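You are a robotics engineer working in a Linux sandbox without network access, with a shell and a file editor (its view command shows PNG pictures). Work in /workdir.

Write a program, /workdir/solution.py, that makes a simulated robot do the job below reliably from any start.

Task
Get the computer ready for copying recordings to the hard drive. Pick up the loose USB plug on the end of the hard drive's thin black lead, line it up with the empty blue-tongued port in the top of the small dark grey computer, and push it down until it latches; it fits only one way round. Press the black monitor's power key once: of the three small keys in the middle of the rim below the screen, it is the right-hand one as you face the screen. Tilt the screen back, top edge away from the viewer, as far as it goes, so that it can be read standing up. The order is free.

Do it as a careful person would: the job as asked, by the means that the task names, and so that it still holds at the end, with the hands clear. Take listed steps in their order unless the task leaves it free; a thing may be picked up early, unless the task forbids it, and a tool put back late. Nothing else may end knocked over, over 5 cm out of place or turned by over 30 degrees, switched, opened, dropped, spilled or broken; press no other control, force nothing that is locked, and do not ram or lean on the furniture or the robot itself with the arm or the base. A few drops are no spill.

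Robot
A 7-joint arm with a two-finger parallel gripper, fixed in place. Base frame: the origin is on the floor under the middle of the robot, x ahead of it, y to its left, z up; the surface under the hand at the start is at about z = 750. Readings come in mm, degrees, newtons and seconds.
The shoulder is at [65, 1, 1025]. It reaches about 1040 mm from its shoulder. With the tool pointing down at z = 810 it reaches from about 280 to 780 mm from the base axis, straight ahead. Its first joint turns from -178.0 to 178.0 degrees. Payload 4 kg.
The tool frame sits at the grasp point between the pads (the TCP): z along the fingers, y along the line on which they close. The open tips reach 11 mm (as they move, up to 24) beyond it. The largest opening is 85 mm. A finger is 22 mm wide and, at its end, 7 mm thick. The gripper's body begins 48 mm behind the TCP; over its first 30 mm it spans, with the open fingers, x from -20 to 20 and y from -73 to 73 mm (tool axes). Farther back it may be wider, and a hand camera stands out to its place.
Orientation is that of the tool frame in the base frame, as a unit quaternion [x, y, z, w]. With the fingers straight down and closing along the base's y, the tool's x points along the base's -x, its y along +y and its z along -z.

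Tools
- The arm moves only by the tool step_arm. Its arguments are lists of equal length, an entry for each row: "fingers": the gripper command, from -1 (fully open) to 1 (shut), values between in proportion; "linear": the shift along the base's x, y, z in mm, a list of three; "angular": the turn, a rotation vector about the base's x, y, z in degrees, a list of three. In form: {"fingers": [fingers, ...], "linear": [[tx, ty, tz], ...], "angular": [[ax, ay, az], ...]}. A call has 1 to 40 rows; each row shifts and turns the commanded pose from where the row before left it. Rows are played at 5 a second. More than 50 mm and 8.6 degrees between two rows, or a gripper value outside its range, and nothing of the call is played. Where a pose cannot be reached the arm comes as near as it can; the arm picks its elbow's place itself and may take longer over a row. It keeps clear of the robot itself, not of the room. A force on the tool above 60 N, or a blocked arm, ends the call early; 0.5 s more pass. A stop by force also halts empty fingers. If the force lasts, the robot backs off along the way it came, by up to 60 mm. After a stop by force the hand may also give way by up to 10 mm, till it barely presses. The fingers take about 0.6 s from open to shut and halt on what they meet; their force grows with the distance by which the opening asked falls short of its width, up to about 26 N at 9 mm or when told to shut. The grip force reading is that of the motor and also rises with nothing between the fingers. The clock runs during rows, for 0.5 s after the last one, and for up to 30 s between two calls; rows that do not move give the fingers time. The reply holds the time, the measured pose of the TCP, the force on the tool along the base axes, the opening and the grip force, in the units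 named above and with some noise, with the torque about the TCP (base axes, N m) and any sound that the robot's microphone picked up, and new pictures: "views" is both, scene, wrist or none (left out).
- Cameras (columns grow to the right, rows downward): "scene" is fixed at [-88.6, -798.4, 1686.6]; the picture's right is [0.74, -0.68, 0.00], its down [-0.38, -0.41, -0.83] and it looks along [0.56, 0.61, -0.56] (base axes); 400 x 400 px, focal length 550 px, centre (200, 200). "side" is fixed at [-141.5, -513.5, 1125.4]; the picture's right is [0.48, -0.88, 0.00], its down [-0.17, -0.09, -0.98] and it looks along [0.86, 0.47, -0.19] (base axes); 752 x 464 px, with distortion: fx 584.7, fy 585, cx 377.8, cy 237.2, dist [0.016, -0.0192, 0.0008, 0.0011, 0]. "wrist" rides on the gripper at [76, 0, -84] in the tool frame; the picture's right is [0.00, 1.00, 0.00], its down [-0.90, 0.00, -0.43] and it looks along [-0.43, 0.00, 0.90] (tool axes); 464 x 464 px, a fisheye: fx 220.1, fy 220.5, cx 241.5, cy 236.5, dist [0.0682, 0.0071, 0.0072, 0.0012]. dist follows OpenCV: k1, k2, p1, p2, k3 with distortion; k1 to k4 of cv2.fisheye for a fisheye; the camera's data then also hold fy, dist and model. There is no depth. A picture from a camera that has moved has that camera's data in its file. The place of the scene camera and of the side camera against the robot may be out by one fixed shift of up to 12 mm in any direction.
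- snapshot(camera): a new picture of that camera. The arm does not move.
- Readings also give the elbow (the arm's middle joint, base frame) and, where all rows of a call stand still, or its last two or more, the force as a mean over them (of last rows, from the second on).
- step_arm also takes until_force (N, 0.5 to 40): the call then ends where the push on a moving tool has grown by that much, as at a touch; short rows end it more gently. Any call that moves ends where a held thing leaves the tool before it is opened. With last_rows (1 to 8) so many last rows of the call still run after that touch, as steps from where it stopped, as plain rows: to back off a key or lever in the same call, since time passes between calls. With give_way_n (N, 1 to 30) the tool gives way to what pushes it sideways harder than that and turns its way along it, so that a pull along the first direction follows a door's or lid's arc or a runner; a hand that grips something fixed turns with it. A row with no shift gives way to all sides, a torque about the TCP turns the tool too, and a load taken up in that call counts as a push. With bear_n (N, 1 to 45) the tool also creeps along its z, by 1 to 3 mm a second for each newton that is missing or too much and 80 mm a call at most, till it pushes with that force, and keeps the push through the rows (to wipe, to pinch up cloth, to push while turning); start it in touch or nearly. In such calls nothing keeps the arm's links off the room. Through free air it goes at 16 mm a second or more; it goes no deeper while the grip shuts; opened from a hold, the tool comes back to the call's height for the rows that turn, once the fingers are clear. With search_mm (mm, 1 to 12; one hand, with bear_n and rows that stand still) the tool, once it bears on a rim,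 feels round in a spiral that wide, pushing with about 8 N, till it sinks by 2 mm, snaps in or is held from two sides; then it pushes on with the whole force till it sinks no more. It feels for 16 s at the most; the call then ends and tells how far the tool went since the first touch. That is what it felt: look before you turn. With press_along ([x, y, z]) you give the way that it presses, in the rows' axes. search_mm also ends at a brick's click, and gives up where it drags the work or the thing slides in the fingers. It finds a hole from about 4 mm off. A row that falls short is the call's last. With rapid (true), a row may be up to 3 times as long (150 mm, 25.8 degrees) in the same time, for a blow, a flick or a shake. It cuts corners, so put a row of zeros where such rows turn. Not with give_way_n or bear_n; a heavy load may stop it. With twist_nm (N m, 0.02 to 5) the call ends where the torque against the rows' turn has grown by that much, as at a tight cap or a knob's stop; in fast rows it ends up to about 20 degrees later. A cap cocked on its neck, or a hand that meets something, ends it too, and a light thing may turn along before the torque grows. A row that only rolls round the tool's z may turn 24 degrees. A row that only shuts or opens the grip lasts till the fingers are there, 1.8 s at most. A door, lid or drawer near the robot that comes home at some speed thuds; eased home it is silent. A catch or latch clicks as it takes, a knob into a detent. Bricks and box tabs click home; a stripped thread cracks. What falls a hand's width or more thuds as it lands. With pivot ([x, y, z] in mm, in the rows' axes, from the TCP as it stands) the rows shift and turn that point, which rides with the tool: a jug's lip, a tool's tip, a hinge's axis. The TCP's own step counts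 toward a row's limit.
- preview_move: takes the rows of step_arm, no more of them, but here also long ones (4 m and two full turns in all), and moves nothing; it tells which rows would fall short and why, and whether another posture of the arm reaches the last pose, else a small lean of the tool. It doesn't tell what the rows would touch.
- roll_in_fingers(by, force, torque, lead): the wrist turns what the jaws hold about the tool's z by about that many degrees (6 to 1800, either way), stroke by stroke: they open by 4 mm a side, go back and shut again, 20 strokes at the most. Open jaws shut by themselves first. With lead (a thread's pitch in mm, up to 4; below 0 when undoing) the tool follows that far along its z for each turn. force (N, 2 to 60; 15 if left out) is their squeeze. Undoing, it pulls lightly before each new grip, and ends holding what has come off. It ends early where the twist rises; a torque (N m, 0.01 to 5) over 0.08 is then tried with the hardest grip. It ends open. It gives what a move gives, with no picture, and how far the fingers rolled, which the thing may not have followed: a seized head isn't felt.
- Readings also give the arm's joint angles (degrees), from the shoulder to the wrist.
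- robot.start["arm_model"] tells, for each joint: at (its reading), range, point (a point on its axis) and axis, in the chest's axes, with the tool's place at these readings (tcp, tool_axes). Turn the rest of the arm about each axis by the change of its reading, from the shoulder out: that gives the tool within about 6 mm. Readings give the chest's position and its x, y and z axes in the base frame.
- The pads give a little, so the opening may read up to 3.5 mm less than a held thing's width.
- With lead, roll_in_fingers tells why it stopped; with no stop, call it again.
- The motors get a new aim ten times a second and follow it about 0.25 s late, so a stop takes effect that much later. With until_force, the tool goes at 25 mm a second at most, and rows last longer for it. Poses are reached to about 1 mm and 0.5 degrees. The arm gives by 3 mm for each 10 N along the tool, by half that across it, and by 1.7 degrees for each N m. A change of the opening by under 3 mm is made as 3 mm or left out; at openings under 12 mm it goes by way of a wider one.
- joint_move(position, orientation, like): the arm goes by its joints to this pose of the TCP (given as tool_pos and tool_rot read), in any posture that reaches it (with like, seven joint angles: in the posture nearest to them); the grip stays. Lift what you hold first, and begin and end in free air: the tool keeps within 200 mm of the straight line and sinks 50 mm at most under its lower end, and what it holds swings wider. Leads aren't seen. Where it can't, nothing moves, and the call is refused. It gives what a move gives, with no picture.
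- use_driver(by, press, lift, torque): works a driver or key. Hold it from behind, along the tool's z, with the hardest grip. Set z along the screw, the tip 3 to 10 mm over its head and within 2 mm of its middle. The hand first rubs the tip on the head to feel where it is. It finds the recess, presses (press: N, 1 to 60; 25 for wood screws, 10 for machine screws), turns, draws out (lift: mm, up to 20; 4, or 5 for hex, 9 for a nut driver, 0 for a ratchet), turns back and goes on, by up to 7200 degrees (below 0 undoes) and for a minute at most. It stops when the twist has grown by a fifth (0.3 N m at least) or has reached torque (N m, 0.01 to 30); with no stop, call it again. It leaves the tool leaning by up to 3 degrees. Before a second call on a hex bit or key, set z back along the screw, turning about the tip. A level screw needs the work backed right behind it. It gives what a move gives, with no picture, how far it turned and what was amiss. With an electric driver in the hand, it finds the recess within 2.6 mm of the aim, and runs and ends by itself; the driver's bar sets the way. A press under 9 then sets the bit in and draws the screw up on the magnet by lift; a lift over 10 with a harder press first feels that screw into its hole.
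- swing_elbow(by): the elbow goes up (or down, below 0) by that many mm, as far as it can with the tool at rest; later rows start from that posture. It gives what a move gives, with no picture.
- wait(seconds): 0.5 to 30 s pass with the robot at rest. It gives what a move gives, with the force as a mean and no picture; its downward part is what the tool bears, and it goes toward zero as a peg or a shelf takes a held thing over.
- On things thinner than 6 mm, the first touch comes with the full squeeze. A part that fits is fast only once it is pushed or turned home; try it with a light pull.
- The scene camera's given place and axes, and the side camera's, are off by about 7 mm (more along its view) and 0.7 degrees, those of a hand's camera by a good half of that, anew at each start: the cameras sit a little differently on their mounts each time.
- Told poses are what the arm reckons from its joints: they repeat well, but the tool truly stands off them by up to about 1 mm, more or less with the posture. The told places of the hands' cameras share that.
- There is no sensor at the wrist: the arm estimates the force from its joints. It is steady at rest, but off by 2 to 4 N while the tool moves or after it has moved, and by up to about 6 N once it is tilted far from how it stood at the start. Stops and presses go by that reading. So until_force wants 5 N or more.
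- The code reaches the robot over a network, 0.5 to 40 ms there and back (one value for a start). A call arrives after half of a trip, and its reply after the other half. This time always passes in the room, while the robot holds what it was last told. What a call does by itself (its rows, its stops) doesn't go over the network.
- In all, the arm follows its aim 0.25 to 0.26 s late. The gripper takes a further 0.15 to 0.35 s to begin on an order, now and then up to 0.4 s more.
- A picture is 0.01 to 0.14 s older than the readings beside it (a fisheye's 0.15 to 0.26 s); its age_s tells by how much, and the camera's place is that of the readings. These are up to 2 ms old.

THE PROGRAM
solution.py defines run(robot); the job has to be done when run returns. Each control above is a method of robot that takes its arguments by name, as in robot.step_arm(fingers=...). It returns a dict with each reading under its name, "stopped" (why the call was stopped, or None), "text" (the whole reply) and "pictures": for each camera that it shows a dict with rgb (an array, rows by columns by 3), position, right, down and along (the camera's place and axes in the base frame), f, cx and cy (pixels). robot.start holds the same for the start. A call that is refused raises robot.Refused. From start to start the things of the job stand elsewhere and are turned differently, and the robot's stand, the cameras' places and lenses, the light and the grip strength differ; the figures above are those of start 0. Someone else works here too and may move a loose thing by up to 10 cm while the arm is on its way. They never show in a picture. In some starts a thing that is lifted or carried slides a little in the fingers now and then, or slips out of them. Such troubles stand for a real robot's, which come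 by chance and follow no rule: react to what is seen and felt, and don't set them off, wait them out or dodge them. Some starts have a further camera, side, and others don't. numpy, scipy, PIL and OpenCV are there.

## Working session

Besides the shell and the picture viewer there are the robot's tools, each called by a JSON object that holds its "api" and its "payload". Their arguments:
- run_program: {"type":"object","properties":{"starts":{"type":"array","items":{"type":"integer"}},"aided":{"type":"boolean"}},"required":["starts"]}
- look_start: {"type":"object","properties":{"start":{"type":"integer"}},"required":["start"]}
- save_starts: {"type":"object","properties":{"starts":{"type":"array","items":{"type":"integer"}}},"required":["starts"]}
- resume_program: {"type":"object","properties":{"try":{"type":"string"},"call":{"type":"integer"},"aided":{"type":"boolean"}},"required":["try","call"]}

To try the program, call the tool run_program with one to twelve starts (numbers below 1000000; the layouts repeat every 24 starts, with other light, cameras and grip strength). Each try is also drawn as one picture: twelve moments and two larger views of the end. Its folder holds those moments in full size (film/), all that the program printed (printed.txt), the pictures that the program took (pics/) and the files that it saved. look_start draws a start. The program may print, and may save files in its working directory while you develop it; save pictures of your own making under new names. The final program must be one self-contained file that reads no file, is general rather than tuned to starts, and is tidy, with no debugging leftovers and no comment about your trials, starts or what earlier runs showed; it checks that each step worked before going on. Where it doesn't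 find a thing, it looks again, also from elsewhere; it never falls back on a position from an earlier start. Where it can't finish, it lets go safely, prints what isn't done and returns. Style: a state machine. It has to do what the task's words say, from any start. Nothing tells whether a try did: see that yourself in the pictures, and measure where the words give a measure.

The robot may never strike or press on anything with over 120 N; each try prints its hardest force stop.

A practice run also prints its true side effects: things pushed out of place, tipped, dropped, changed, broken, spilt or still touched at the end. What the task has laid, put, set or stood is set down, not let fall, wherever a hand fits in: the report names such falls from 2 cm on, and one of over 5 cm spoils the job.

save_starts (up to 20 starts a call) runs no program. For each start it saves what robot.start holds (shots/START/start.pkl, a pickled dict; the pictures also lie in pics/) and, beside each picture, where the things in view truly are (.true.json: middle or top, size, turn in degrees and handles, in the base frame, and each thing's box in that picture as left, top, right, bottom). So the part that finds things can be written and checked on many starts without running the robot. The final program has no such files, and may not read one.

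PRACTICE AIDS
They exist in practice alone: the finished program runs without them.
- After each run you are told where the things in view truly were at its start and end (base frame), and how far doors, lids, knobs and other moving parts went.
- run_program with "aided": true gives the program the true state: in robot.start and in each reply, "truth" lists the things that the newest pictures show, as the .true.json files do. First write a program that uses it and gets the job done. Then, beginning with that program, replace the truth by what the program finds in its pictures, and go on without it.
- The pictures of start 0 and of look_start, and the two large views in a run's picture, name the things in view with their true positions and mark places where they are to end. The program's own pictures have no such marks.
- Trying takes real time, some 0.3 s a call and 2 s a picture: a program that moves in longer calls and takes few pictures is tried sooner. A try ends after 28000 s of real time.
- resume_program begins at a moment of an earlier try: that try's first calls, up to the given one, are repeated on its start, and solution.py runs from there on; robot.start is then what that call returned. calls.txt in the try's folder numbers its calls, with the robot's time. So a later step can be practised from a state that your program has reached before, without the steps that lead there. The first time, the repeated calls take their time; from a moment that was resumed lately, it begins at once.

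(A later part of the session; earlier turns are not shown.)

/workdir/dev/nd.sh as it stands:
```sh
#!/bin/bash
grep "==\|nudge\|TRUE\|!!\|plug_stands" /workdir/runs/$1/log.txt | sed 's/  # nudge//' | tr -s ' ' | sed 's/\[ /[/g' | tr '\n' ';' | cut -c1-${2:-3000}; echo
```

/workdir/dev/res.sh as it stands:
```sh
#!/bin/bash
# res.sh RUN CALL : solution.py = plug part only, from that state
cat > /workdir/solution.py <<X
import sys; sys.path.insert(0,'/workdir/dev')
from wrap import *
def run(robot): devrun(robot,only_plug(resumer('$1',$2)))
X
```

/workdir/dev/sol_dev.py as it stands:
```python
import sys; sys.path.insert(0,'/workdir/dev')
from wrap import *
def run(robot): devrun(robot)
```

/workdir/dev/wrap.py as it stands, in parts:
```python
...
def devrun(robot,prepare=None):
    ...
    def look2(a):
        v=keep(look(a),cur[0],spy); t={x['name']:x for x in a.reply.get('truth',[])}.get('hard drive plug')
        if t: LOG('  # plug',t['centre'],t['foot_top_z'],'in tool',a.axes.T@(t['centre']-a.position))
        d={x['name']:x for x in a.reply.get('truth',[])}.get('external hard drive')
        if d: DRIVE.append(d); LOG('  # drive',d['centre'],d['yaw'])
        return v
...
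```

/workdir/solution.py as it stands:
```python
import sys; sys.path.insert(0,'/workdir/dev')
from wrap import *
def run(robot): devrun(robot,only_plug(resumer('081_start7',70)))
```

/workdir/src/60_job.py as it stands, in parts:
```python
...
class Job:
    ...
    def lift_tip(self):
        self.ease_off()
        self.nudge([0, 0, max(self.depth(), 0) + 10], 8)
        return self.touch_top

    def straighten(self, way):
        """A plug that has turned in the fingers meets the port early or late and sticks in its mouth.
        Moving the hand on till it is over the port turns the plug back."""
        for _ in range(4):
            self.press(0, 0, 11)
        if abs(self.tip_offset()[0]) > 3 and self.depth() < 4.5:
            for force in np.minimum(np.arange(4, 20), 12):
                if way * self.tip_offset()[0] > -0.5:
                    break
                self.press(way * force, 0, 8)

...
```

```bash
cd /workdir && for r in 082_start1 083_start7; do dev/nd.sh $r 9000| sed 's/\.\([] ]\)/\1/g; s/== let_go.*plug_st/LETGO/' | cut -c1-1500; done
```

```text
== touch_top call 0; [9 -0.7 -3.9] [-1.6 -0.4 -0.4] ; [9 -0.7 -3.9] [-5.1 -1.3 2.4] ;== sweep call 3; [8.8 -0.3 -4.6] [1.9 -1.6 2.3] ; [8 -0.5 -5 ] [2.8 -1.8 2.5] ; [7.9 -0.5 -5.1] [4.1 -2.2 2.2] ; [7.5 -0.6 -4.9] [6.6 -1.9 1.7] ;== push_home call 7; [7.4 -0.5 -5.4] [0.2 -2.2 4 ] ; [7.7 -0.3 -5.6] [1.4 -1.7 5.6] ; [7.5 -0.4 -6.5] [-0.6 -1.8 7.7] ; [7.4 -0.4 -6.6] [-1.4 -1.9 9 ] ; [7.4 -0.5 -6.7] [3.6 -0.4 7.4] ; [7.4 -0.5 -6.7] [4.3 -1 7.9] ; [7.4 -0.5 -6.7] [6.4 -0.1 7.5] ; [7.3 -0.5 -6.7] [6.4 -0.3 7.6] ; [7.3 -0.5 -6.7] [6.3 -0.2 7.6] ; [6.8 -0.7 -6.5] [8.6 0.1 6.5] ; [6.3 -0.6 -6.4] [8.9 0.6 7.3] ; [6 -0.6 -6.5] [8.4 0.7 6.9] ; [5.1 -0.7 -6.6] [9 -0.2 8.1] ; [4.2 -0.5 -6.4] [9.1 -0.1 8.8] ; [3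 -0.5 -6.3] [8.3 -0.4 9.6] ; [1.7 -0.5 -6.5] [7.3 -0.3 8.2] ; [-0.5 -0.3 -6.2] [6.1 -0 6.8] ; [-0.7 -0.3 -7.3] [0.4 -1.1 8.3] ; [-0.8 -0.3 -7.4] [0.1 -1.2 9.1] ; [-0.7 -0.3 -7.7] [-1 -1.1 10.1] ; [-0.7 -0.3 -7.7] [2 -0.6 9.4] ; [-0.7 -0.4 -8 ] [-0.5 -1.6 10.9] ; [-0.6 -0.4 -8 ] [0.2 -0.6 10.9] ; [-0.6 -0.6 -8.1] [-0.9 0 11.5] -2.0; [-0.4 -0.7 -8 ] [2.8 1.6 11.5] -2.0; [-0.5 -0.5 -8.3] [-0.8 0.8 10.8] -2.0; [-0.1 -0.4 -8.4] [0.5 0.3 12.3] -2.0; [0.2 -0.4 -8.5] [-0.2 0.6 8.4] -2.0; [0.2 -0.4 -8.5] [-1.1 0.4 10 ] ; [0.3 -0.4 -8.5] [-1.4 -0.4 12 ] ; [0.3 -0.6 -8.6] [-2.5 -0.4 14 ] ; [0.3 -0.7 -8.7] [-1.3 0.1 15.1] ; [0.7 -0.5 -11.9] [3.5 0.8 13.7] ;LETGOands 0.68;== done call 54;

== touch_top call 0; [11.2 0.2 -4.8] [2.8 -0.5 1.5] ; [10.7 -0 -4.1] [2 -1.2 4.5] ;== sweep call 3; [10.7 -0.1 -4.2] [3.7 -0.6 4 ] ; [10.6 -0.1 -3.9] [8.5 -0.6 2.8] ;== push_home call 5; [10.5 -0.1 -4 ] [2.4 -0.9 6.8] ; [11.7 -0 -5.1] [1.3 -0.8 7 ] ; [12.6 0.2 -6 ] [2 -0.8 7.7] ; [13.7 0.1 -6.6] [3.1 -0.5 7.8] ; [13.6 -0 -6.7] [3.1 -0.5 7.6] ; [13.7 -0 -6.7] [3.2 -0.5 7.5] ; [13.8 -0 -6.6] [5.8 -0.3 7.3] ; [13.8 -0 -6.6] [5.5 -0.3 8.1] ; [13.8 -0 -6.6] [8.6 -0.1 7.5] ; [13.7 -0 -6.5] [8.6 -0.2 7.5] ; [13.7 -0.1 -6.5] [8.5 -0.1 7.6] ; [13.7 -0.1 -6.4] [11.5 0.3 7.6] ; [13.7 -0.1 -6.4] [11.4 0.3 7.7] ; [13.6 -0.1 -6.3] [11.2 0.3 7.7] ; [13.4 -0.1 -6.4] [13.2 0 7.2] ; [13.4 -0.2 -6.3] [11.3 0.3 8.4] ; [13.3 -0.2 -6.3] [11.7 0.3 7.5] ; [13.2 -0.2 -6.3] [11.2 0.2 8.3] ; [13.2 -0.3 -6.1] [12.7 -0.1 8 ] ; [13.1 -0.2 -6.2] [11.3 0.3 8.3] ; [13 -0.3 -6.3] [5.7 -0.8 10.4] ; [13.6 -0.2 -6.8] [1.9 -0.5 10.8] ; [13.9 -0.3 -7 ] [2 -0.6 10.8] ; [13.9 -0.3 -7 ] [2.1 -0.6 10.7] ; [14.5 -0 -7.5] [2.9 0.1 9.5] ; [15.3 -0.3 -7.1] [-0.6 -0.1 11.9] -2.0; [15.5 -0.4 -6.7] [3.2 0.6 11.8] -2.0; [15.4 -0.4 -5.8] [3.3 0 14.5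] -2.0; [15.5 -0.5 -1.6] [0.2 -0.5 17.6] -2.0; [15.5 -0.6 1.6] [1.1 -0.5 18.9] -2.0; [15.5 -0.4 -1 ] [1.3 0.6 14.1] 2.0; [15.6 -0.3 -5.2] [-0.6 0.5 8.3] 2.0; [15.7 -0.3 -5.4] [-0.2 -0 9.2] ; [15.4 -0.5 -7 ] [-1.9 0.1 8.2] 2.0; [15.4 -0.5 -7 ] [-0.8 -0.5 8.9] ; [15.2 -0.4 -7.4] [-2.9 -0 9.1] 2.0; [14.5 -0.2 -7.9] [-2 0.4 7.9] 2.0; [14.5 -0.2 -7.8] [-1.6 1 9.3] ; [14.1 -0.4 -8.2] [-2.
```

```bash
cd /workdir && sed -i 's/np.minimum(np.arange(4, 20), 12)/np.minimum(np.arange(4, 24), 15)/' src/60_job.py
sed -i "s/if t: LOG('  # plug',t\['centre'\],t\['foot_top_z'\],'in tool',a.axes.T@(t\['centre'\]-a.position))/if t: LOG('  # plug',t['centre'],t['foot_top_z'],'in tool',a.axes.T@(t['centre']-a.position),'tilt',t.get('tilt'))/" dev/wrap.py && cp dev/sol_dev.py solution.py && python3 -c "
import sys; sys.path.insert(0,'dev'); import core; print('ok')"
```

```text
ok
```

{"api": "run_program", "payload": {"starts": [288,289,292,293,294,295,296,298,299,301,302,308], "aided": true}}

```text
start 288: the program ran to its end; ended at 322 s after 175 calls; force stops 0; side effects: none; picture: runs/084_start288/film.png
truly, at the start (base frame, mm): hard drive plug middle [442.0, -159.0, 757.0], turned 33.0 degrees; small computer middle [878.0, 175.0, 815.0], turned 172.0 degrees; monitor screen middle [636.0, -334.0, 962.0], turned to 0.0 degrees (shut -15.0, open 4.0); video plug middle [799.0, 126.0, 895.0], turned 172.0 degrees
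truly, at the end (base frame, mm): hard drive plug middle [915.0, 241.0, 892.0], turned 172.0 degrees; small computer middle [878.0, 175.0, 815.0], turned 172.0 degrees; monitor screen middle [648.0, -327.0, 968.0], turned to -15.0 degrees (shut -15.0, open 4.0); video plug middle [799.0, 126.0, 895.0], turned 172.0 degrees; hard drive lead middle [813.0, 200.0, 846.0]; computer power button middle [846.0, 250.0, 881.0], slid to -0.0 (shut 0.0, open 2.0); external hard drive middle [739.0, 44.0, 758.0], turned -165.0 degrees; capo lever middle [739.0, 265.0, 755.0], turned to 0.0 degrees (shut 0.0, open -24.0); ukulele capo middle [732.0, 292.0, 755.0], turned -89.0 degrees; computer cord middle [913.0, -9.0, 796.0]; monitor video lead middle [733.0, -83.0, 786.0]; computer plug middle [1018.0, -60.0, 880.0], turned -90.0 degrees; spruce ukulele e string tuning peg middle [548.0, 339.0, 765.0], turned to 0.0 degrees (shut 0.0, open 360.0); wax tin lid middle [785.0, 435.0, 768.0], turned -90.0 degrees; stubby screwdriver middle [925.0, 370.0, 766.0], turned -65.0 degrees; wax tin middle [785.0, 435.0, 760.0], turned -90.0 degrees
truly, parts that move: monitor screen turns from -15 (shut) to 4 (open) degrees: 0 at the start, -15 to 0.4 on the way, -15 at the end; tuner display turns from -150 (shut) to 150 (open) degrees: -0 at the start, -0 to -0 on the way, -0 at the end; computer power button slides from 0 (shut) to 2 (open) mm: -0 at the start, -0 to -0 on the way, -0 at the end; capo lever turns from 0 (shut) to -24 (open) degrees: 0 at the start, 0 to 0 on the way, 0 at the end; spruce ukulele e string tuning peg turns from 0 (shut) to 360 (open) degrees: 0 at the start, 0 to 0 on the way, 0 at the end; pliers handle turns from 0 (shut) to 62 (open) degrees: -0 at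 the start, -0 to -0 on the way, -0 at the end; mahogany ukulele c string tuning peg turns from 0 (shut) to 360 (open) degrees: -0 at the start, -0 to -0 on the way, -0 at the end; mahogany ukulele g string tuning peg turns from 0 (shut) to 360 (open) degrees: -0 at the start, -0 to -0 on the way, -0 at the end
END []

start 289: the program ran to its end; ended at 339 s after 196 calls; force stops 0; side effects: none; picture: runs/084_start289/film.png
truly, at the start (base frame, mm): hard drive plug middle [442.0, -159.0, 757.0], turned 33.0 degrees; small computer middle [895.0, 124.0, 815.0], turned -179.0 degrees; monitor screen middle [636.0, -334.0, 962.0], turned to 0.0 degrees (shut -15.0, open 4.0); tuner display middle [516.0, -295.0, 800.0], turned to -0.0 degrees (shut -150.0, open 150.0); mahogany ukulele g string tuning peg middle [445.0, -349.0, 776.0], turned to -0.0 degrees (shut 0.0, open 360.0); side cutting pliers middle [352.0, -279.0, 757.0], turned -90.0 degrees; mahogany ukulele c string tuning peg middle [460.0, -318.0, 768.0], turned to -0.0 degrees (shut 0.0, open 360.0); pliers handle middle [433.0, -278.0, 758.0], turned to -0.0 degrees (shut 0.0, open 62.0); clip tuner middle [513.0, -304.0, 774.0], turned -26.0 degrees; medium white string offcut middle [422.0, -297.0, 752.0]; nail clipper lever middle [437.0, -393.0, 768.0], turned to -0.0 degrees (shut 0.0, open 28.0); long white string offcut middle [314.0, -342.0, 754.0]; string packet flap middle [407.0, -382.0, 756.0], turned to 0.0 degrees (shut 0.0, open 88.0); mahogany ukulele a string tuning peg middle [521.0, -386.0, 776.0], turned to -0.0 degrees (shut 0.0, open 360.0); nail clipper middle [436.0, -387.0, 756.0], turned -80.0 degrees; opened string packet middle [366.0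, -414.0, 755.0], turned -52.0 degrees
truly, at the end (base frame, mm): hard drive plug middle [919.0, 194.0, 891.0], turned -179.0 degrees; small computer middle [895.0, 124.0, 815.0], turned -179.0 degrees; monitor power key middle [604.0, -363.0, 836.0], slid to -0.0 (shut 0.0, open 1.0); monitor screen middle [649.0, -329.0, 968.0], turned to -15.0 degrees (shut -15.0, open 4.0); video plug middle [825.0, 63.0, 895.0], turned -179.0 degrees; hard drive lead middle [801.0, 136.0, 846.0]; computer power button middle [852.0, 193.0, 881.0], slid to -0.0 (shut 0.0, open 2.0); external hard drive middle [729.0, 11.0, 758.0], turned -136.0 degrees; capo lever middle [739.0, 265.0, 755.0], turned to 0.0 degrees (shut 0.0, open -24.0); monitor video lead middle [745.0, -112.0, 788.0]; ukulele capo middle [732.0, 292.0, 755.0], turned -90.0 degrees; computer plug middle [1018.0, -60.0, 880.0], turned -90.0 degrees; computer cord middle [936.0, -56.0, 781.0]; monitor cord middle [759.0, -159.0, 763.0]; monitor plug middle [1018.0, -180.0, 880.0], turned -90.0 degrees; spruce ukulele e string tuning peg middle [548.0, 339.0, 765.0], turned to 0.0 degrees (shut 0.0, open 360.0)
truly, parts that move: monitor screen turns from -15 (shut) to 4 (open) degrees: 0 at the start, -15 to 0.2 on the way, -15 at the end; tuner display turns from -150 (shut) to 150 (open) degrees: -0 at the start, -0 to -0 on the way, -0 at the end; mahogany ukulele g string tuning peg turns from 0 (shut) to 360 (open) degrees: -0 at the start, -0 to -0 on the way, -0 at the end; mahogany ukulele c string tuning peg turns from 0 (shut) to 360 (open) degrees: -0 at the start, -0 to -0 on the way, -0 at the end; pliers handle turns from 0 (shut) to 62 (open) degrees: -0 at the start, -0 to -0 on the way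, -0 at the end; nail clipper lever turns from 0 (shut) to 28 (open) degrees: -0 at the start, -0 to -0 on the way, -0 at the end; string packet flap turns from 0 (shut) to 88 (open) degrees: 0 at the start, 0 to 0 on the way, 0 at the end; mahogany ukulele a string tuning peg turns from 0 (shut) to 360 (open) degrees: -0 at the start, -0 to -0 on the way, -0 at the end
END []

start 292: the program ran to its end; ended at 301 s after 169 calls; force stops 0; side effects: none; picture: runs/084_start292/film.png
truly, at the start (base frame, mm): hard drive plug middle [442.0, -159.0, 757.0], turned 33.0 degrees; small computer middle [896.0, 142.0, 815.0], turned 166.0 degrees; monitor power key middle [621.0, -348.0, 820.0], slid to -0.0 (shut 0.0, open 1.0); monitor screen middle [636.0, -334.0, 962.0], turned to 0.0 degrees (shut -15.0, open 4.0); hard drive lead middle [540.0, -27.0, 753.0]
truly, at the end (base frame, mm): hard drive plug middle [936.0, 204.0, 891.0], turned 167.0 degrees; small computer middle [896.0, 142.0, 815.0], turned 166.0 degrees; monitor power key middle [603.0, -362.0, 836.0], slid to -0.0 (shut 0.0, open 1.0); monitor screen middle [649.0, -329.0, 968.0], turned to -15.0 degrees (shut -15.0, open 4.0); video plug middle [813.0, 100.0, 895.0], turned 166.0 degrees; hard drive lead middle [832.0, 178.0, 844.0]; computer power button middle [872.0, 220.0, 881.0], slid to -0.0 (shut 0.0, open 2.0); external hard drive middle [751.0, 37.0, 758.0], turned -167.0 degrees; capo lever middle [739.0, 265.0, 755.0], turned to 0.0 degrees (shut 0.0, open -24.0); computer cord middle [915.0, -23.0, 791.0]; ukulele capo middle [732.0, 292.0, 755.0], turned -90.0 degrees; monitor video lead middle [737.0, -94.0, 789.0]; computer plug middle [1018.0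, -60.0, 880.0], turned -90.0 degrees; monitor cord middle [759.0, -159.0, 763.0]; stubby screwdriver middle [925.0, 370.0, 766.0], turned -65.0 degrees; headphones middle [905.0, 300.0, 1377.0], turned -90.0 degrees
truly, parts that move: monitor power key slides from 0 (shut) to 1 (open) mm: -0 at the start, -0 to -0 on the way, -0 at the end; monitor screen turns from -15 (shut) to 4 (open) degrees: 0 at the start, -15 to 0.3 on the way, -15 at the end; tuner display turns from -150 (shut) to 150 (open) degrees: -0 at the start, -0 to -0 on the way, -0 at the end; computer power button slides from 0 (shut) to 2 (open) mm: -0 at the start, -0 to -0 on the way, -0 at the end; capo lever turns from 0 (shut) to -24 (open) degrees: 0 at the start, 0 to 0 on the way, 0 at the end; pliers handle turns from 0 (shut) to 62 (open) degrees: -0 at the start, -0 to -0 on the way, -0 at the end; mahogany ukulele c string tuning peg turns from 0 (shut) to 360 (open) degrees: -0 at the start, -0 to -0 on the way, -0 at the end; tuner clip lever turns from -3 (shut) to 20 (open) degrees: -3.3 at the start, -3.3 to -3.3 on the way, -3.3 at the end
END []

start 293: the program ran to its end; ended at 316 s after 174 calls; force stops 0; side effects: none; picture: runs/084_start293/film.png
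truly, at the start (base frame, mm): hard drive plug middle [442.0, -209.0, 757.0], turned 33.0 degrees; small computer middle [851.0, 60.0, 815.0], turned 178.0 degrees; monitor power key middle [621.0, -398.0, 820.0], slid to -0.0 (shut 0.0, open 1.0); monitor screen middle [636.0, -384.0, 962.0], turned to 0.0 degrees (shut -15.0, open 4.0); video plug middle [778.0, 2.0, 895.0], turned 178.0 degrees; spruce ukulele e string tuning peg middle [548.0, 289.0, 765.0], turned to 0.0 degrees (shut 0.0, open 360.0); spruce ukulele a string tuning peg middle [548.0, 323.0, 774.0], turned to 0.0 degrees (shut 0.0, open 360.0); computer power button middle [811.0, 131.0, 881.0], slid to -0.0 (shut 0.0, open 2.0); spruce ukulele c string tuning peg middle [632.0, 289.0, 766.0], turned to -0.0 degrees (shut 0.0, open 360.0); spruce ukulele g string tuning peg middle [632.0, 323.0, 774.0], turned to -0.0 degrees (shut 0.0, open 360.0); hard drive lead middle [540.0, -77.0, 753.0]
truly, at the end (base frame, mm): hard drive plug middle [878.0, 129.0, 891.0], turned 179.0 degrees; small computer middle [851.0, 60.0, 815.0], turned 178.0 degrees; monitor power key middle [602.0, -410.0, 836.0], slid to -0.0 (shut 0.0, open 1.0); monitor screen middle [649.0, -377.0, 968.0], turned to -15.0 degrees (shut -15.0, open 4.0); video plug middle [778.0, 2.0, 895.0], turned 178.0 degrees; hard drive lead middle [756.0, 70.0, 848.0]; computer power button middle [811.0, 131.0, 881.0], slid to -0.0 (shut 0.0, open 2.0); external hard drive middle [693.0, -41.0, 758.0], turned -122.0 degrees; capo lever middle [739.0, 215.0, 755.0], turned to 0.0 degrees (shut 0.0, open -24.0); monitor video lead middle [733.0, -168.0, 789.0]; ukulele capo middle [732.0, 242.0, 755.0], turned -89.0 degrees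; computer cord middle [911.0, -97.0, 787.0]; spruce ukulele c string tuning peg middle [632.0, 289.0, 766.0], turned to -0.0 degrees (shut 0.0, open 360.0); computer plug middle [1018.0, -110.0, 880.0], turned -90.0 degrees; monitor cord middle [759.0, -209.0, 763.0]; spruce ukulele g string tuning peg middle [632.0, 323.0, 774.0], turned to -0.0 degrees (shut 0.0, open 360.0)
truly, parts that move: monitor power key slides from 0 (shut) to 1 (open) mm: -0 at the start, -0 to -0 on the way, -0 at the end; monitor screen turns from -15 (shut) to 4 (open) degrees: 0 at the start, -15 to 0.3 on the way, -15 at the end; spruce ukulele e string tuning peg turns from 0 (shut) to 360 (open) degrees: 0 at the start, 0 to 0 on the way, 0 at the end; spruce ukulele a string tuning peg turns from 0 (shut) to 360 (open) degrees: 0 at the start, 0 to 0 on the way, 0 at the end; computer power button slides from 0 (shut) to 2 (open) mm: -0 at the start, -0 to -0 on the way, -0 at the end; spruce ukulele c string tuning peg turns from 0 (shut) to 360 (open) degrees: -0 at the start, -0 to -0 on the way, -0 at the end; spruce ukulele g string tuning peg turns from 0 (shut) to 360 (open) degrees: -0 at the start, -0 to -0 on the way, -0 at the end; capo lever turns from 0 (shut) to -24 (open) degrees: 0 at the start, 0 to 0 on the way, 0 at the end
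END []

start 294: the program ran to its end; ended at 295 s after 165 calls; force stops 0; side effects: none; picture: runs/084_start294/film.png
truly, at the start (base frame, mm): hard drive plug middle [442.0, -209.0, 757.0], turned 33.0 degrees; small computer middle [901.0, 42.0, 815.0], turned -174.0 degrees; monitor screen middle [636.0, -384.0, 962.0], turned to 0.1 degrees (shut -15.0, open 4.0); tuner display middle [516.0, -345.0, 800.0], turned to -0.0 degrees (shut -150.0, open 150.0); pliers handle middle [433.0, -328.0, 758.0], turned to -0.0 degrees (shut 0.0, open 62.0); clip tuner middle [513.0, -354.0, 774.0], turned -26.0 degrees; mahogany ukulele c string tuning peg middle [460.0, -368.0, 768.0], turned to -0.0 degrees (shut 0.0, open 360.0); mahogany ukulele g string tuning peg middle [445.0, -399.0, 776.0], turned to -0.0 degrees (shut 0.0, open 360.0); side cutting pliers middle [352.0, -329.0, 757.0], turned -90.0 degrees; mahogany ukulele e string tuning peg middle [536.0, -405.0, 767.0], turned to -0.0 degrees (shut 0.0, open 360.0); nail clipper lever middle [437.0, -443.0, 768.0], turned to -0.0 degrees (shut 0.0, open 28.0); mahogany ukulele a string tuning peg middle [521.0, -436.0, 776.0], turned to -0.0 degrees (shut 0.0, open 360.0); hard drive lead middle [540.0, -77.0, 753.0]; medium white string offcut middle [336.0, -408.0, 756.0]; string packet flap middle [407.0, -432.0, 756.0], turned to 0.0 degrees (shut 0.0, open 88.0); long white string offcut middle [314.0, -392.0, 754.0]
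truly, at the end (base frame, mm): hard drive plug middle [919.0, 114.0, 891.0], turned -174.0 degrees; small computer middle [901.0, 42.0, 815.0], turned -174.0 degrees; monitor screen middle [643.0, -344.0, 968.0], turned to -15.0 degrees (shut -15.0, open 4.0); video plug middle [837.0, -25.0, 895.0], turned -174.0 degrees; computer power button middle [852.0, 107.0, 881.0], slid to -0.0 (shut 0.0, open 2.0); hard drive lead middle [800.0, 64.0, 845.0]; external hard drive middle [727.0, -45.0, 758.0], turned -130.0 degrees; computer plug middle [1018.0, -110.0, 880.0], turned -90.0 degrees; capo lever middle [739.0, 215.0, 755.0], turned to 0.0 degrees (shut 0.0, open -24.0); ukulele capo middle [732.0, 242.0, 755.0], turned -90.0 degrees; computer cord middle [962.0, -95.0, 777.0]; monitor video lead middle [831.0, -216.0, 791.0]; monitor cord middle [762.0, -206.0, 763.0]; monitor plug middle [1018.0, -230.0, 880.0], turned -90.0 degrees; headphones middle [905.0, 250.0, 1377.0], turned -90.0 degrees; spruce ukulele e string tuning peg middle [548.0, 289.0, 765.0], turned to 0.0 degrees (shut 0.0, open 360.0)
truly, parts that move: monitor screen turns from -15 (shut) to 4 (open) degrees: 0.1 at the start, -15 to 0.1 on the way, -15 at the end; tuner display turns from -150 (shut) to 150 (open) degrees: -0 at the start, -0 to -0 on the way, -0 at the end; pliers handle turns from 0 (shut) to 62 (open) degrees: -0 at the start, -0 to -0 on the way, -0 at the end; mahogany ukulele c string tuning peg turns from 0 (shut) to 360 (open) degrees: -0 at the start, -0 to -0 on the way, -0 at the end; mahogany ukulele g string tuning peg turns from 0 (shut) to 360 (open) degrees: -0 at the start, -0 to -0 on the way, -0 at the end; mahogany ukulele e string tuning peg turns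 from 0 (shut) to 360 (open) degrees: -0 at the start, -0 to -0 on the way, -0 at the end; nail clipper lever turns from 0 (shut) to 28 (open) degrees: -0 at the start, -0 to -0 on the way, -0 at the end; mahogany ukulele a string tuning peg turns from 0 (shut) to 360 (open) degrees: -0 at the start, -0 to -0 on the way, -0 at the end
END []

start 295: the program ran to its end; ended at 338 s after 181 calls; force stops 0; side effects: none; picture: runs/084_start295/film.png
truly, at the start (base frame, mm): hard drive plug middle [442.0, -159.0, 757.0], turned 33.0 degrees; small computer middle [850.0, 46.0, 815.0], turned 180.0 degrees; monitor screen middle [636.0, -334.0, 962.0], turned to 0.0 degrees (shut -15.0, open 4.0); side cutting pliers middle [352.0, -279.0, 757.0], turned -90.0 degrees; long white string offcut middle [314.0, -342.0, 754.0]
truly, at the end (base frame, mm): hard drive plug middle [878.0, 116.0, 892.0], turned 180.0 degrees; small computer middle [850.0, 46.0, 815.0], turned 180.0 degrees; monitor screen middle [648.0, -328.0, 968.0], turned to -15.0 degrees (shut -15.0, open 4.0); video plug middle [779.0, -14.0, 895.0], turned 180.0 degrees; hard drive lead middle [753.0, 65.0, 848.0]; computer power button middle [808.0, 116.0, 881.0], slid to -0.0 (shut 0.0, open 2.0); external hard drive middle [700.0, -17.0, 758.0], turned -100.0 degrees; monitor video lead middle [759.0, -178.0, 790.0]; monitor cord middle [759.0, -159.0, 763.0]; computer cord middle [914.0, -81.0, 786.0]; computer plug middle [1018.0, -60.0, 880.0], turned -90.0 degrees; capo lever middle [739.0, 265.0, 755.0], turned to 0.0 degrees (shut 0.0, open -24.0); ukulele capo middle [732.0, 292.0, 755.0], turned -90.0 degrees; monitor plug middle [1018.0, -180.0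, 880.0], turned -90.0 degrees; monitor middle [662.0, -320.0, 844.0], turned -59.0 degrees; spruce ukulele g string tuning peg middle [632.0, 373.0, 774.0], turned to -0.0 degrees (shut 0.0, open 360.0)
truly, parts that move: monitor screen turns from -15 (shut) to 4 (open) degrees: 0 at the start, -15 to 0.2 on the way, -15 at the end; tuner display turns from -150 (shut) to 150 (open) degrees: -0 at the start, -0 to -0 on the way, -0 at the end; computer power button slides from 0 (shut) to 2 (open) mm: -0 at the start, -0 to -0 on the way, -0 at the end; capo lever turns from 0 (shut) to -24 (open) degrees: 0 at the start, 0 to 0 on the way, 0 at the end; spruce ukulele c string tuning peg turns from 0 (shut) to 360 (open) degrees: -0 at the start, -0 to -0 on the way, -0 at the end; spruce ukulele g string tuning peg turns from 0 (shut) to 360 (open) degrees: -0 at the start, -0 to -0 on the way, -0 at the end; pliers handle turns from 0 (shut) to 62 (open) degrees: -0 at the start, -0 to -0 on the way, -0 at the end; mahogany ukulele c string tuning peg turns from 0 (shut) to 360 (open) degrees: -0 at the start, -0 to -0 on the way, -0 at the end
END []

start 296: the program ran to its end; ended at 306 s after 171 calls; force stops 0; side effects: none; picture: runs/084_start296/film.png
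truly, at the start (base frame, mm): hard drive plug middle [442.0, -159.0, 757.0], turned 33.0 degrees; small computer middle [893.0, 99.0, 815.0], turned -175.0 degrees; monitor power key middle [621.0, -348.0, 820.0], slid to -0.0 (shut 0.0, open 1.0); monitor screen middle [636.0, -334.0, 962.0], turned to 0.0 degrees (shut -15.0, open 4.0); tuner display middle [516.0, -295.0, 800.0], turned to -0.0 degrees (shut -150.0, open 150.0); monitor dimmer key middle [599.0, -312.0, 820.0], slid to -0.0 (shut 0.0, open 1.0); pliers handle middle [433.0, -278.0, 758.0], turned to -0.0 degrees (shut 0.0, open 62.0); clip tuner middle [513.0, -304.0, 774.0], turned -26.0 degrees; mahogany ukulele c string tuning peg middle [460.0, -318.0, 768.0], turned to -0.0 degrees (shut 0.0, open 360.0); monitor brighter key middle [610.0, -330.0, 820.0], slid to -0.0 (shut 0.0, open 1.0); side cutting pliers middle [352.0, -279.0, 757.0], turned -90.0 degrees; mahogany ukulele g string tuning peg middle [445.0, -349.0, 776.0], turned to -0.0 degrees (shut 0.0, open 360.0); medium white string offcut middle [422.0, -297.0, 752.0]; hard drive lead middle [540.0, -27.0, 753.0]; mahogany ukulele e string tuning peg middle [536.0, -355.0, 767.0], turned to -0.0 degrees (shut 0.0, open 360.0); mahogany ukulele a string tuning peg middle [521.0, -386.0, 776.0], turned to -0.0 degrees (shut 0.0, open 360.0)
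truly, at the end (base frame, mm): hard drive plug middle [911.0, 171.0, 891.0], turned -175.0 degrees; small computer middle [893.0, 99.0, 815.0], turned -175.0 degrees; monitor power key middle [602.0, -360.0, 836.0], slid to -0.0 (shut 0.0, open 1.0); monitor screen middle [648.0, -328.0, 968.0], turned to -15.0 degrees (shut -15.0, open 4.0); video plug middle [828.0, 32.0, 895.0], turned -175.0 degrees; hard drive lead middle [790.0, 115.0, 845.0]; computer power button middle [845.0, 164.0, 881.0], slid to -0.0 (shut 0.0, open 2.0); external hard drive middle [722.0, 3.0, 758.0], turned -126.0 degrees; computer plug middle [1018.0, -60.0, 880.0], turned -90.0 degrees; capo lever middle [739.0, 265.0, 755.0], turned to 0.0 degrees (shut 0.0, open -24.0); ukulele capo middle [732.0, 292.0, 755.0], turned -90.0 degrees; computer cord middle [953.0, -40.0, 776.0]; monitor video lead middle [829.0, -159.0, 793.0]; monitor cord middle [759.0, -159.0, 763.0]; monitor plug middle [1018.0, -180.0, 880.0], turned -90.0 degrees; spruce ukulele e string tuning peg middle [548.0, 339.0, 765.0], turned to 0.0 degrees (shut 0.0, open 360.0)
truly, parts that move: monitor power key slides from 0 (shut) to 1 (open) mm: -0 at the start, -0 to -0 on the way, -0 at the end; monitor screen turns from -15 (shut) to 4 (open) degrees: 0 at the start, -15 to 0.5 on the way, -15 at the end; tuner display turns from -150 (shut) to 150 (open) degrees: -0 at the start, -0 to -0 on the way, -0 at the end; monitor dimmer key slides from 0 (shut) to 1 (open) mm: -0 at the start, -0 to -0 on the way, -0 at the end; pliers handle turns from 0 (shut) to 62 (open) degrees: -0 at the start, -0 to -0 on the way, -0 at the end; mahogany ukulele c string tuning peg turns from 0 (shut) to 360 (open) degrees: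 -0 at the start, -0 to -0 on the way, -0 at the end; monitor brighter key slides from 0 (shut) to 1 (open) mm: -0 at the start, -0 to -0 on the way, -0 at the end; mahogany ukulele g string tuning peg turns from 0 (shut) to 360 (open) degrees: -0 at the start, -0 to -0 on the way, -0 at the end
END []

start 298: the program ran to its end; ended at 325 s after 176 calls; force stops 0; side effects: none; picture: runs/084_start298/film.png
truly, at the start (base frame, mm): hard drive plug middle [442.0, -159.0, 757.0], turned 33.0 degrees; small computer middle [933.0, 89.0, 815.0], turned 179.0 degrees; monitor screen middle [636.0, -334.0, 962.0], turned to 0.0 degrees (shut -15.0, open 4.0); torn plain string sleeve middle [298.0, -419.0, 752.0], its own corners [[246.0, -384.0, 752.0], [258.0, -467.0, 752.0], [340.0, -471.0, 752.0], [343.0, -364.0, 752.0]], 100% lying open; mahogany ukulele g string middle [366.0, -566.0, 818.0], slid to 0.0 (shut 0.0, open 3.0); long white string offcut middle [282.0, -443.0, 755.0]; opened string packet middle [366.0, -414.0, 755.0], turned -52.0 degrees; mahogany ukulele g string tuning peg middle [445.0, -349.0, 776.0], turned to -0.0 degrees (shut 0.0, open 360.0); side cutting pliers middle [352.0, -279.0, 757.0], turned -90.0 degrees; mahogany ukulele c string middle [376.0, -571.0, 818.0], slid to 0.0 (shut 0.0, open 3.0); peach-dot string sleeve middle [338.0, -448.0, 752.0], its own corners [[284.0, -407.0, 752.0], [299.0, -504.0, 752.0], [394.0, -490.0, 752.0], [376.0, -390.0, 752.0]], 100% lying open; long old black string middle [349.0, -465.0, 757.0]; nail clipper lever middle [437.0, -393.0, 768.0], turned to -0.0 degrees (shut 0.0, open 28.0); mahogany ukulele e string middle [386.0, -576.0, 818.0], slid to 0.0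 (shut 0.0, open 3.0); felt pick middle [251.0, -479.0, 754.0], turned -90.0 degrees; medium old black string middle [307.0, -488.0, 753.0]
truly, at the end (base frame, mm): hard drive plug middle [960.0, 158.0, 891.0], turned 178.0 degrees; small computer middle [933.0, 89.0, 815.0], turned 179.0 degrees; monitor screen middle [649.0, -328.0, 968.0], turned to -15.0 degrees (shut -15.0, open 4.0); video plug middle [861.0, 30.0, 895.0], turned 179.0 degrees; hard drive lead middle [830.0, 115.0, 846.0]; computer power button middle [893.0, 160.0, 881.0], slid to -0.0 (shut 0.0, open 2.0); external hard drive middle [737.0, 8.0, 758.0], turned -140.0 degrees; computer plug middle [1018.0, -60.0, 880.0], turned -90.0 degrees; computer cord middle [954.0, -79.0, 781.0]; monitor video lead middle [835.0, -158.0, 792.0]; capo lever middle [739.0, 265.0, 755.0], turned to 0.0 degrees (shut 0.0, open -24.0); ukulele capo middle [732.0, 292.0, 755.0], turned -90.0 degrees; monitor cord middle [759.0, -159.0, 763.0]; monitor plug middle [1018.0, -180.0, 880.0], turned -90.0 degrees; headphones middle [905.0, 300.0, 1377.0], turned -90.0 degrees; stubby screwdriver middle [925.0, 370.0, 766.0], turned -65.0 degrees
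truly, parts that move: monitor screen turns from -15 (shut) to 4 (open) degrees: 0 at the start, -15 to 0.3 on the way, -15 at the end; mahogany ukulele g string slides from 0 (shut) to 3 (open) mm: 0 at the start, 0 to 0 on the way, 0 at the end; mahogany ukulele g string tuning peg turns from 0 (shut) to 360 (open) degrees: -0 at the start, -0 to -0 on the way, -0 at the end; mahogany ukulele c string slides from 0 (shut) to 3 (open) mm: 0 at the start, 0 to 0 on the way, 0 at the end; nail clipper lever turns from 0 (shut) to 28 (open) degrees: -0 at the start, -0 to -0 on the way, -0 at the end; mahogany ukulele e string slides from 0 (shut) to 3 (open) mm: 0 at the start, 0 to 0 on the way, 0 at the end; tuner display turns from -150 (shut) to 150 (open) degrees: -0 at the start, -0 to -0 on the way, -0 at the end; computer power button slides from 0 (shut) to 2 (open) mm: -0 at the start, -0 to -0 on the way, -0 at the end
END []

start 299: the program ran to its end; ended at 308 s after 175 calls; force stops 0; side effects: none; picture: runs/084_start299/film.png
truly, at the start (base frame, mm): hard drive plug middle [442.0, -159.0, 757.0], turned 33.0 degrees; small computer middle [888.0, 133.0, 815.0], turned -176.0 degrees; monitor power key middle [621.0, -348.0, 820.0], slid to -0.0 (shut 0.0, open 1.0); monitor screen middle [636.0, -334.0, 962.0], turned to 0.1 degrees (shut -15.0, open 4.0); side cutting pliers middle [353.0, -279.0, 757.0], turned -90.0 degrees
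truly, at the end (base frame, mm): hard drive plug middle [908.0, 205.0, 891.0], turned -177.0 degrees; small computer middle [888.0, 133.0, 815.0], turned -176.0 degrees; monitor power key middle [602.0, -360.0, 836.0], slid to -0.0 (shut 0.0, open 1.0); monitor screen middle [648.0, -327.0, 968.0], turned to -15.0 degrees (shut -15.0, open 4.0); video plug middle [822.0, 68.0, 895.0], turned -176.0 degrees; hard drive lead middle [790.0, 137.0, 846.0]; computer power button middle [841.0, 200.0, 881.0], slid to -0.0 (shut 0.0, open 2.0); external hard drive middle [722.0, 9.0, 758.0], turned -132.0 degrees; capo lever middle [739.0, 265.0, 755.0], turned to 0.0 degrees (shut 0.0, open -24.0); ukulele capo middle [732.0, 292.0, 755.0], turned -89.0 degrees; monitor video lead middle [744.0, -110.0, 787.0]; computer cord middle [931.0, -42.0, 785.0]; computer plug middle [1018.0, -60.0, 880.0], turned -90.0 degrees; monitor cord middle [759.0, -159.0, 763.0]; spruce ukulele e string tuning peg middle [548.0, 339.0, 765.0], turned to 0.0 degrees (shut 0.0, open 360.0); headphones middle [905.0, 300.0, 1377.0], turned -90.0 degrees
truly, parts that move: monitor power key slides from 0 (shut) to 1 (open) mm: -0 at the start, -0 to -0 on the way, -0 at the end; monitor screen turns from -15 (shut) to 4 (open) degrees: 0.1 at the start, -15 to 0.4 on the way, -15 at the end; tuner display turns from -150 (shut) to 150 (open) degrees: -0 at the start, -0 to -0 on the way, -0 at the end; tuner power button slides from 0 (shut) to 1 (open) mm: -0 at the start, -0 to -0 on the way, -0 at the end; computer power button slides from 0 (shut) to 2 (open) mm: -0 at the start, -0 to -0 on the way, -0 at the end; capo lever turns from 0 (shut) to -24 (open) degrees: 0 at the start, 0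 to 0 on the way, 0 at the end; spruce ukulele c string tuning peg turns from 0 (shut) to 360 (open) degrees: -0 at the start, -0 to -0 on the way, -0 at the end; spruce ukulele g string tuning peg turns from 0 (shut) to 360 (open) degrees: -0 at the start, -0 to -0 on the way, -0 at the end
END []

start 301: the program ran to its end; ended at 306 s after 172 calls; force stops 0; side effects: none; picture: runs/084_start301/film.png
truly, at the start (base frame, mm): hard drive plug middle [442.0, -159.0, 757.0], turned 33.0 degrees; small computer middle [923.0, 131.0, 815.0], turned -173.0 degrees; monitor power key middle [621.0, -348.0, 820.0], slid to -0.0 (shut 0.0, open 1.0); monitor screen middle [636.0, -334.0, 962.0], turned to 0.0 degrees (shut -15.0, open 4.0); spruce ukulele e string tuning peg middle [548.0, 339.0, 765.0], turned to 0.0 degrees (shut 0.0, open 360.0); spruce ukulele a string tuning peg middle [548.0, 373.0, 774.0], turned to 0.0 degrees (shut 0.0, open 360.0); hard drive lead middle [540.0, -27.0, 753.0]
truly, at the end (base frame, mm): hard drive plug middle [941.0, 204.0, 892.0], turned -173.0 degrees; small computer middle [923.0, 131.0, 815.0], turned -173.0 degrees; monitor power key middle [602.0, -362.0, 836.0], slid to -0.0 (shut 0.0, open 1.0); monitor screen middle [649.0, -329.0, 968.0], turned to -15.0 degrees (shut -15.0, open 4.0); video plug middle [860.0, 62.0, 895.0], turned -173.0 degrees; hard drive lead middle [822.0, 141.0, 846.0]; computer power button middle [872.0, 195.0, 881.0], slid to -0.0 (shut 0.0, open 2.0); external hard drive middle [736.0, 11.0, 758.0], turned -142.0 degrees; capo lever middle [739.0, 265.0, 755.0], turned to 0.0 degrees (shut 0.0, open -24.0); computer plug middle [1018.0, -60.0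, 880.0], turned -90.0 degrees; ukulele capo middle [732.0, 292.0, 755.0], turned -90.0 degrees; monitor video lead middle [829.0, -128.0, 793.0]; computer cord middle [970.0, -50.0, 777.0]; monitor cord middle [759.0, -159.0, 763.0]; monitor plug middle [1018.0, -180.0, 880.0], turned -90.0 degrees; stubby screwdriver middle [925.0, 370.0, 766.0], turned -65.0 degrees
truly, parts that move: monitor power key slides from 0 (shut) to 1 (open) mm: -0 at the start, -0 to -0 on the way, -0 at the end; monitor screen turns from -15 (shut) to 4 (open) degrees: 0 at the start, -15 to 0.3 on the way, -15 at the end; spruce ukulele e string tuning peg turns from 0 (shut) to 360 (open) degrees: 0 at the start, 0 to 0 on the way, 0 at the end; spruce ukulele a string tuning peg turns from 0 (shut) to 360 (open) degrees: 0 at the start, 0 to 0 on the way, 0 at the end; tuner display turns from -150 (shut) to 150 (open) degrees: -0 at the start, -0 to -0 on the way, -0 at the end; computer power button slides from 0 (shut) to 2 (open) mm: -0 at the start, -0 to -0 on the way, -0 at the end; capo lever turns from 0 (shut) to -24 (open) degrees: 0 at the start, 0 to 0 on the way, 0 at the end; monitor dimmer key slides from 0 (shut) to 1 (open) mm: -0 at the start, -0 to -0 on the way, -0 at the end
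END []

start 302: the program ran to its end; ended at 318 s after 173 calls; force stops 0; side effects: none; picture: runs/084_start302/film.png
truly, at the start (base frame, mm): hard drive plug middle [442.0, -209.0, 757.0], turned 33.0 degrees; small computer middle [893.0, 60.0, 815.0], turned -177.0 degrees; monitor power key middle [621.0, -398.0, 820.0], slid to -0.0 (shut 0.0, open 1.0); monitor screen middle [636.0, -384.0, 962.0], turned to 0.0 degrees (shut -15.0, open 4.0); side cutting pliers middle [352.0, -329.0, 757.0], turned -90.0 degrees; long white string offcut middle [314.0, -392.0, 754.0]; medium white string offcut middle [336.0, -408.0, 756.0]; torn plain string sleeve middle [298.0, -469.0, 752.0], its own corners [[246.0, -434.0, 752.0], [258.0, -517.0, 752.0], [340.0, -521.0, 752.0], [343.0, -414.0, 752.0]], 100% lying open; long white string offcut middle [282.0, -493.0, 755.0]
truly, at the end (base frame, mm): hard drive plug middle [913.0, 131.0, 891.0], turned -177.0 degrees; small computer middle [893.0, 60.0, 815.0], turned -176.0 degrees; monitor power key middle [602.0, -410.0, 836.0], slid to -0.0 (shut 0.0, open 1.0); monitor screen middle [648.0, -378.0, 968.0], turned to -15.0 degrees (shut -15.0, open 4.0); video plug middle [826.0, -4.0, 895.0], turned -176.0 degrees; hard drive lead middle [793.0, 73.0, 846.0]; computer power button middle [847.0, 127.0, 881.0], slid to -0.0 (shut 0.0, open 2.0); external hard drive middle [724.0, -45.0, 758.0], turned -129.0 degrees; capo lever middle [739.0, 215.0, 755.0], turned to 0.0 degrees (shut 0.0, open -24.0); ukulele capo middle [732.0, 242.0, 755.0], turned -90.0 degrees; computer plug middle [1018.0, -110.0, 880.0], turned -90.0 degrees; computer cord middle [950.0, -88.0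, 777.0]; monitor video lead middle [824.0, -201.0, 791.0]; monitor cord middle [759.0, -209.0, 763.0]; monitor plug middle [1018.0, -230.0, 880.0], turned -90.0 degrees; spruce ukulele e string tuning peg middle [548.0, 289.0, 765.0], turned to 0.0 degrees (shut 0.0, open 360.0)
truly, parts that move: monitor power key slides from 0 (shut) to 1 (open) mm: -0 at the start, -0 to -0 on the way, -0 at the end; monitor screen turns from -15 (shut) to 4 (open) degrees: 0 at the start, -15 to 0.3 on the way, -15 at the end; monitor dimmer key slides from 0 (shut) to 1 (open) mm: -0 at the start, -0 to -0 on the way, -0 at the end; monitor brighter key slides from 0 (shut) to 1 (open) mm: -0 at the start, -0 to -0 on the way, -0 at the end; tuner display turns from -150 (shut) to 150 (open) degrees: -0 at the start, -0 to -0 on the way, -0 at the end; computer power button slides from 0 (shut) to 2 (open) mm: -0 at the start, -0 to -0 on the way, -0 at the end; capo lever turns from 0 (shut) to -24 (open) degrees: 0 at the start, 0 to 0 on the way, 0 at the end; spruce ukulele e string tuning peg turns from 0 (shut) to 360 (open) degrees: 0 at the start, 0 to 0 on the way, 0 at the end
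END []

start 308: the program ran to its end; ended at 296 s after 168 calls; force stops 0; side effects: none; picture: runs/084_start308/film.png
truly, at the start (base frame, mm): hard drive plug middle [442.0, -159.0, 757.0], turned 33.0 degrees; small computer middle [916.0, 160.0, 815.0], turned -165.0 degrees; monitor power key middle [621.0, -348.0, 820.0], slid to -0.0 (shut 0.0, open 1.0); monitor screen middle [636.0, -334.0, 962.0], turned to 0.0 degrees (shut -15.0, open 4.0); side cutting pliers middle [352.0, -279.0, 757.0], turned -90.0 degrees; long white string offcut middle [314.0, -342.0, 754.0]; medium white string offcut middle [336.0, -358.0, 756.0]; mahogany ukulele g string tuning peg middle [445.0, -349.0, 776.0], turned to -0.0 degrees (shut 0.0, open 360.0); pliers handle middle [433.0, -278.0, 758.0], turned to -0.0 degrees (shut 0.0, open 62.0); torn plain string sleeve middle [298.0, -419.0, 752.0], its own corners [[246.0, -384.0, 752.0], [258.0, -467.0, 752.0], [340.0, -471.0, 752.0], [343.0, -364.0, 752.0]], 100% lying open; medium white string offcut middle [422.0, -297.0, 752.0]; tuner display middle [516.0, -295.0, 800.0], turned to -0.0 degrees (shut -150.0, open 150.0); mahogany ukulele c string tuning peg middle [460.0, -318.0, 768.0], turned to -0.0 degrees (shut 0.0, open 360.0); long white string offcut middle [282.0, -443.0, 755.0]; opened string packet middle [366.0, -414.0, 755.0], turned -52.0 degrees; thin old black string middle [337.0, -438.0, 757.0]
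truly, at the end (base frame, mm): hard drive plug middle [922.0, 234.0, 891.0], turned -166.0 degrees; small computer middle [916.0, 160.0, 815.0], turned -165.0 degrees; monitor power key middle [602.0, -361.0, 836.0], slid to -0.0 (shut 0.0, open 1.0); monitor screen middle [648.0, -328.0, 968.0], turned to -15.0 degrees (shut -15.0, open 4.0); video plug middle [864.0, 83.0, 895.0], turned -165.0 degrees; computer power button middle [857.0, 216.0, 881.0], slid to -0.0 (shut 0.0, open 2.0); hard drive lead middle [815.0, 159.0, 843.0]; external hard drive middle [738.0, 14.0, 758.0], turned -144.0 degrees; capo lever middle [739.0, 265.0, 755.0], turned to 0.0 degrees (shut 0.0, open -24.0); ukulele capo middle [732.0, 292.0, 755.0], turned -90.0 degrees; computer plug middle [1018.0, -60.0, 880.0], turned -90.0 degrees; monitor video lead middle [758.0, -101.0, 786.0]; computer cord middle [973.0, -29.0, 776.0]; spruce ukulele c string tuning peg middle [632.0, 339.0, 766.0], turned to -0.0 degrees (shut 0.0, open 360.0); stubby screwdriver middle [925.0, 370.0, 766.0], turned -65.0 degrees; headphones middle [905.0, 300.0, 1377.0], turned -90.0 degrees
truly, parts that move: monitor power key slides from 0 (shut) to 1 (open) mm: -0 at the start, -0 to -0 on the way, -0 at the end; monitor screen turns from -15 (shut) to 4 (open) degrees: 0 at the start, -15 to 0.3 on the way, -15 at the end; mahogany ukulele g string tuning peg turns from 0 (shut) to 360 (open) degrees: -0 at the start, -0 to -0 on the way, -0 at the end; pliers handle turns from 0 (shut) to 62 (open) degrees: -0 at the start, -0 to -0 on the way, -0 at the end; tuner display turns from -150 (shut) to 150 (open) degrees: -0 at the start, -0 to -0 on the way, -0 at the end; mahogany ukulele c string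 tuning peg turns from 0 (shut) to 360 (open) degrees: -0 at the start, -0 to -0 on the way, -0 at the end; computer power button slides from 0 (shut) to 2 (open) mm: -0 at the start, -0 to -0 on the way, -0 at the end; capo lever turns from 0 (shut) to -24 (open) degrees: 0 at the start, 0 to 0 on the way, 0 at the end
END []
```

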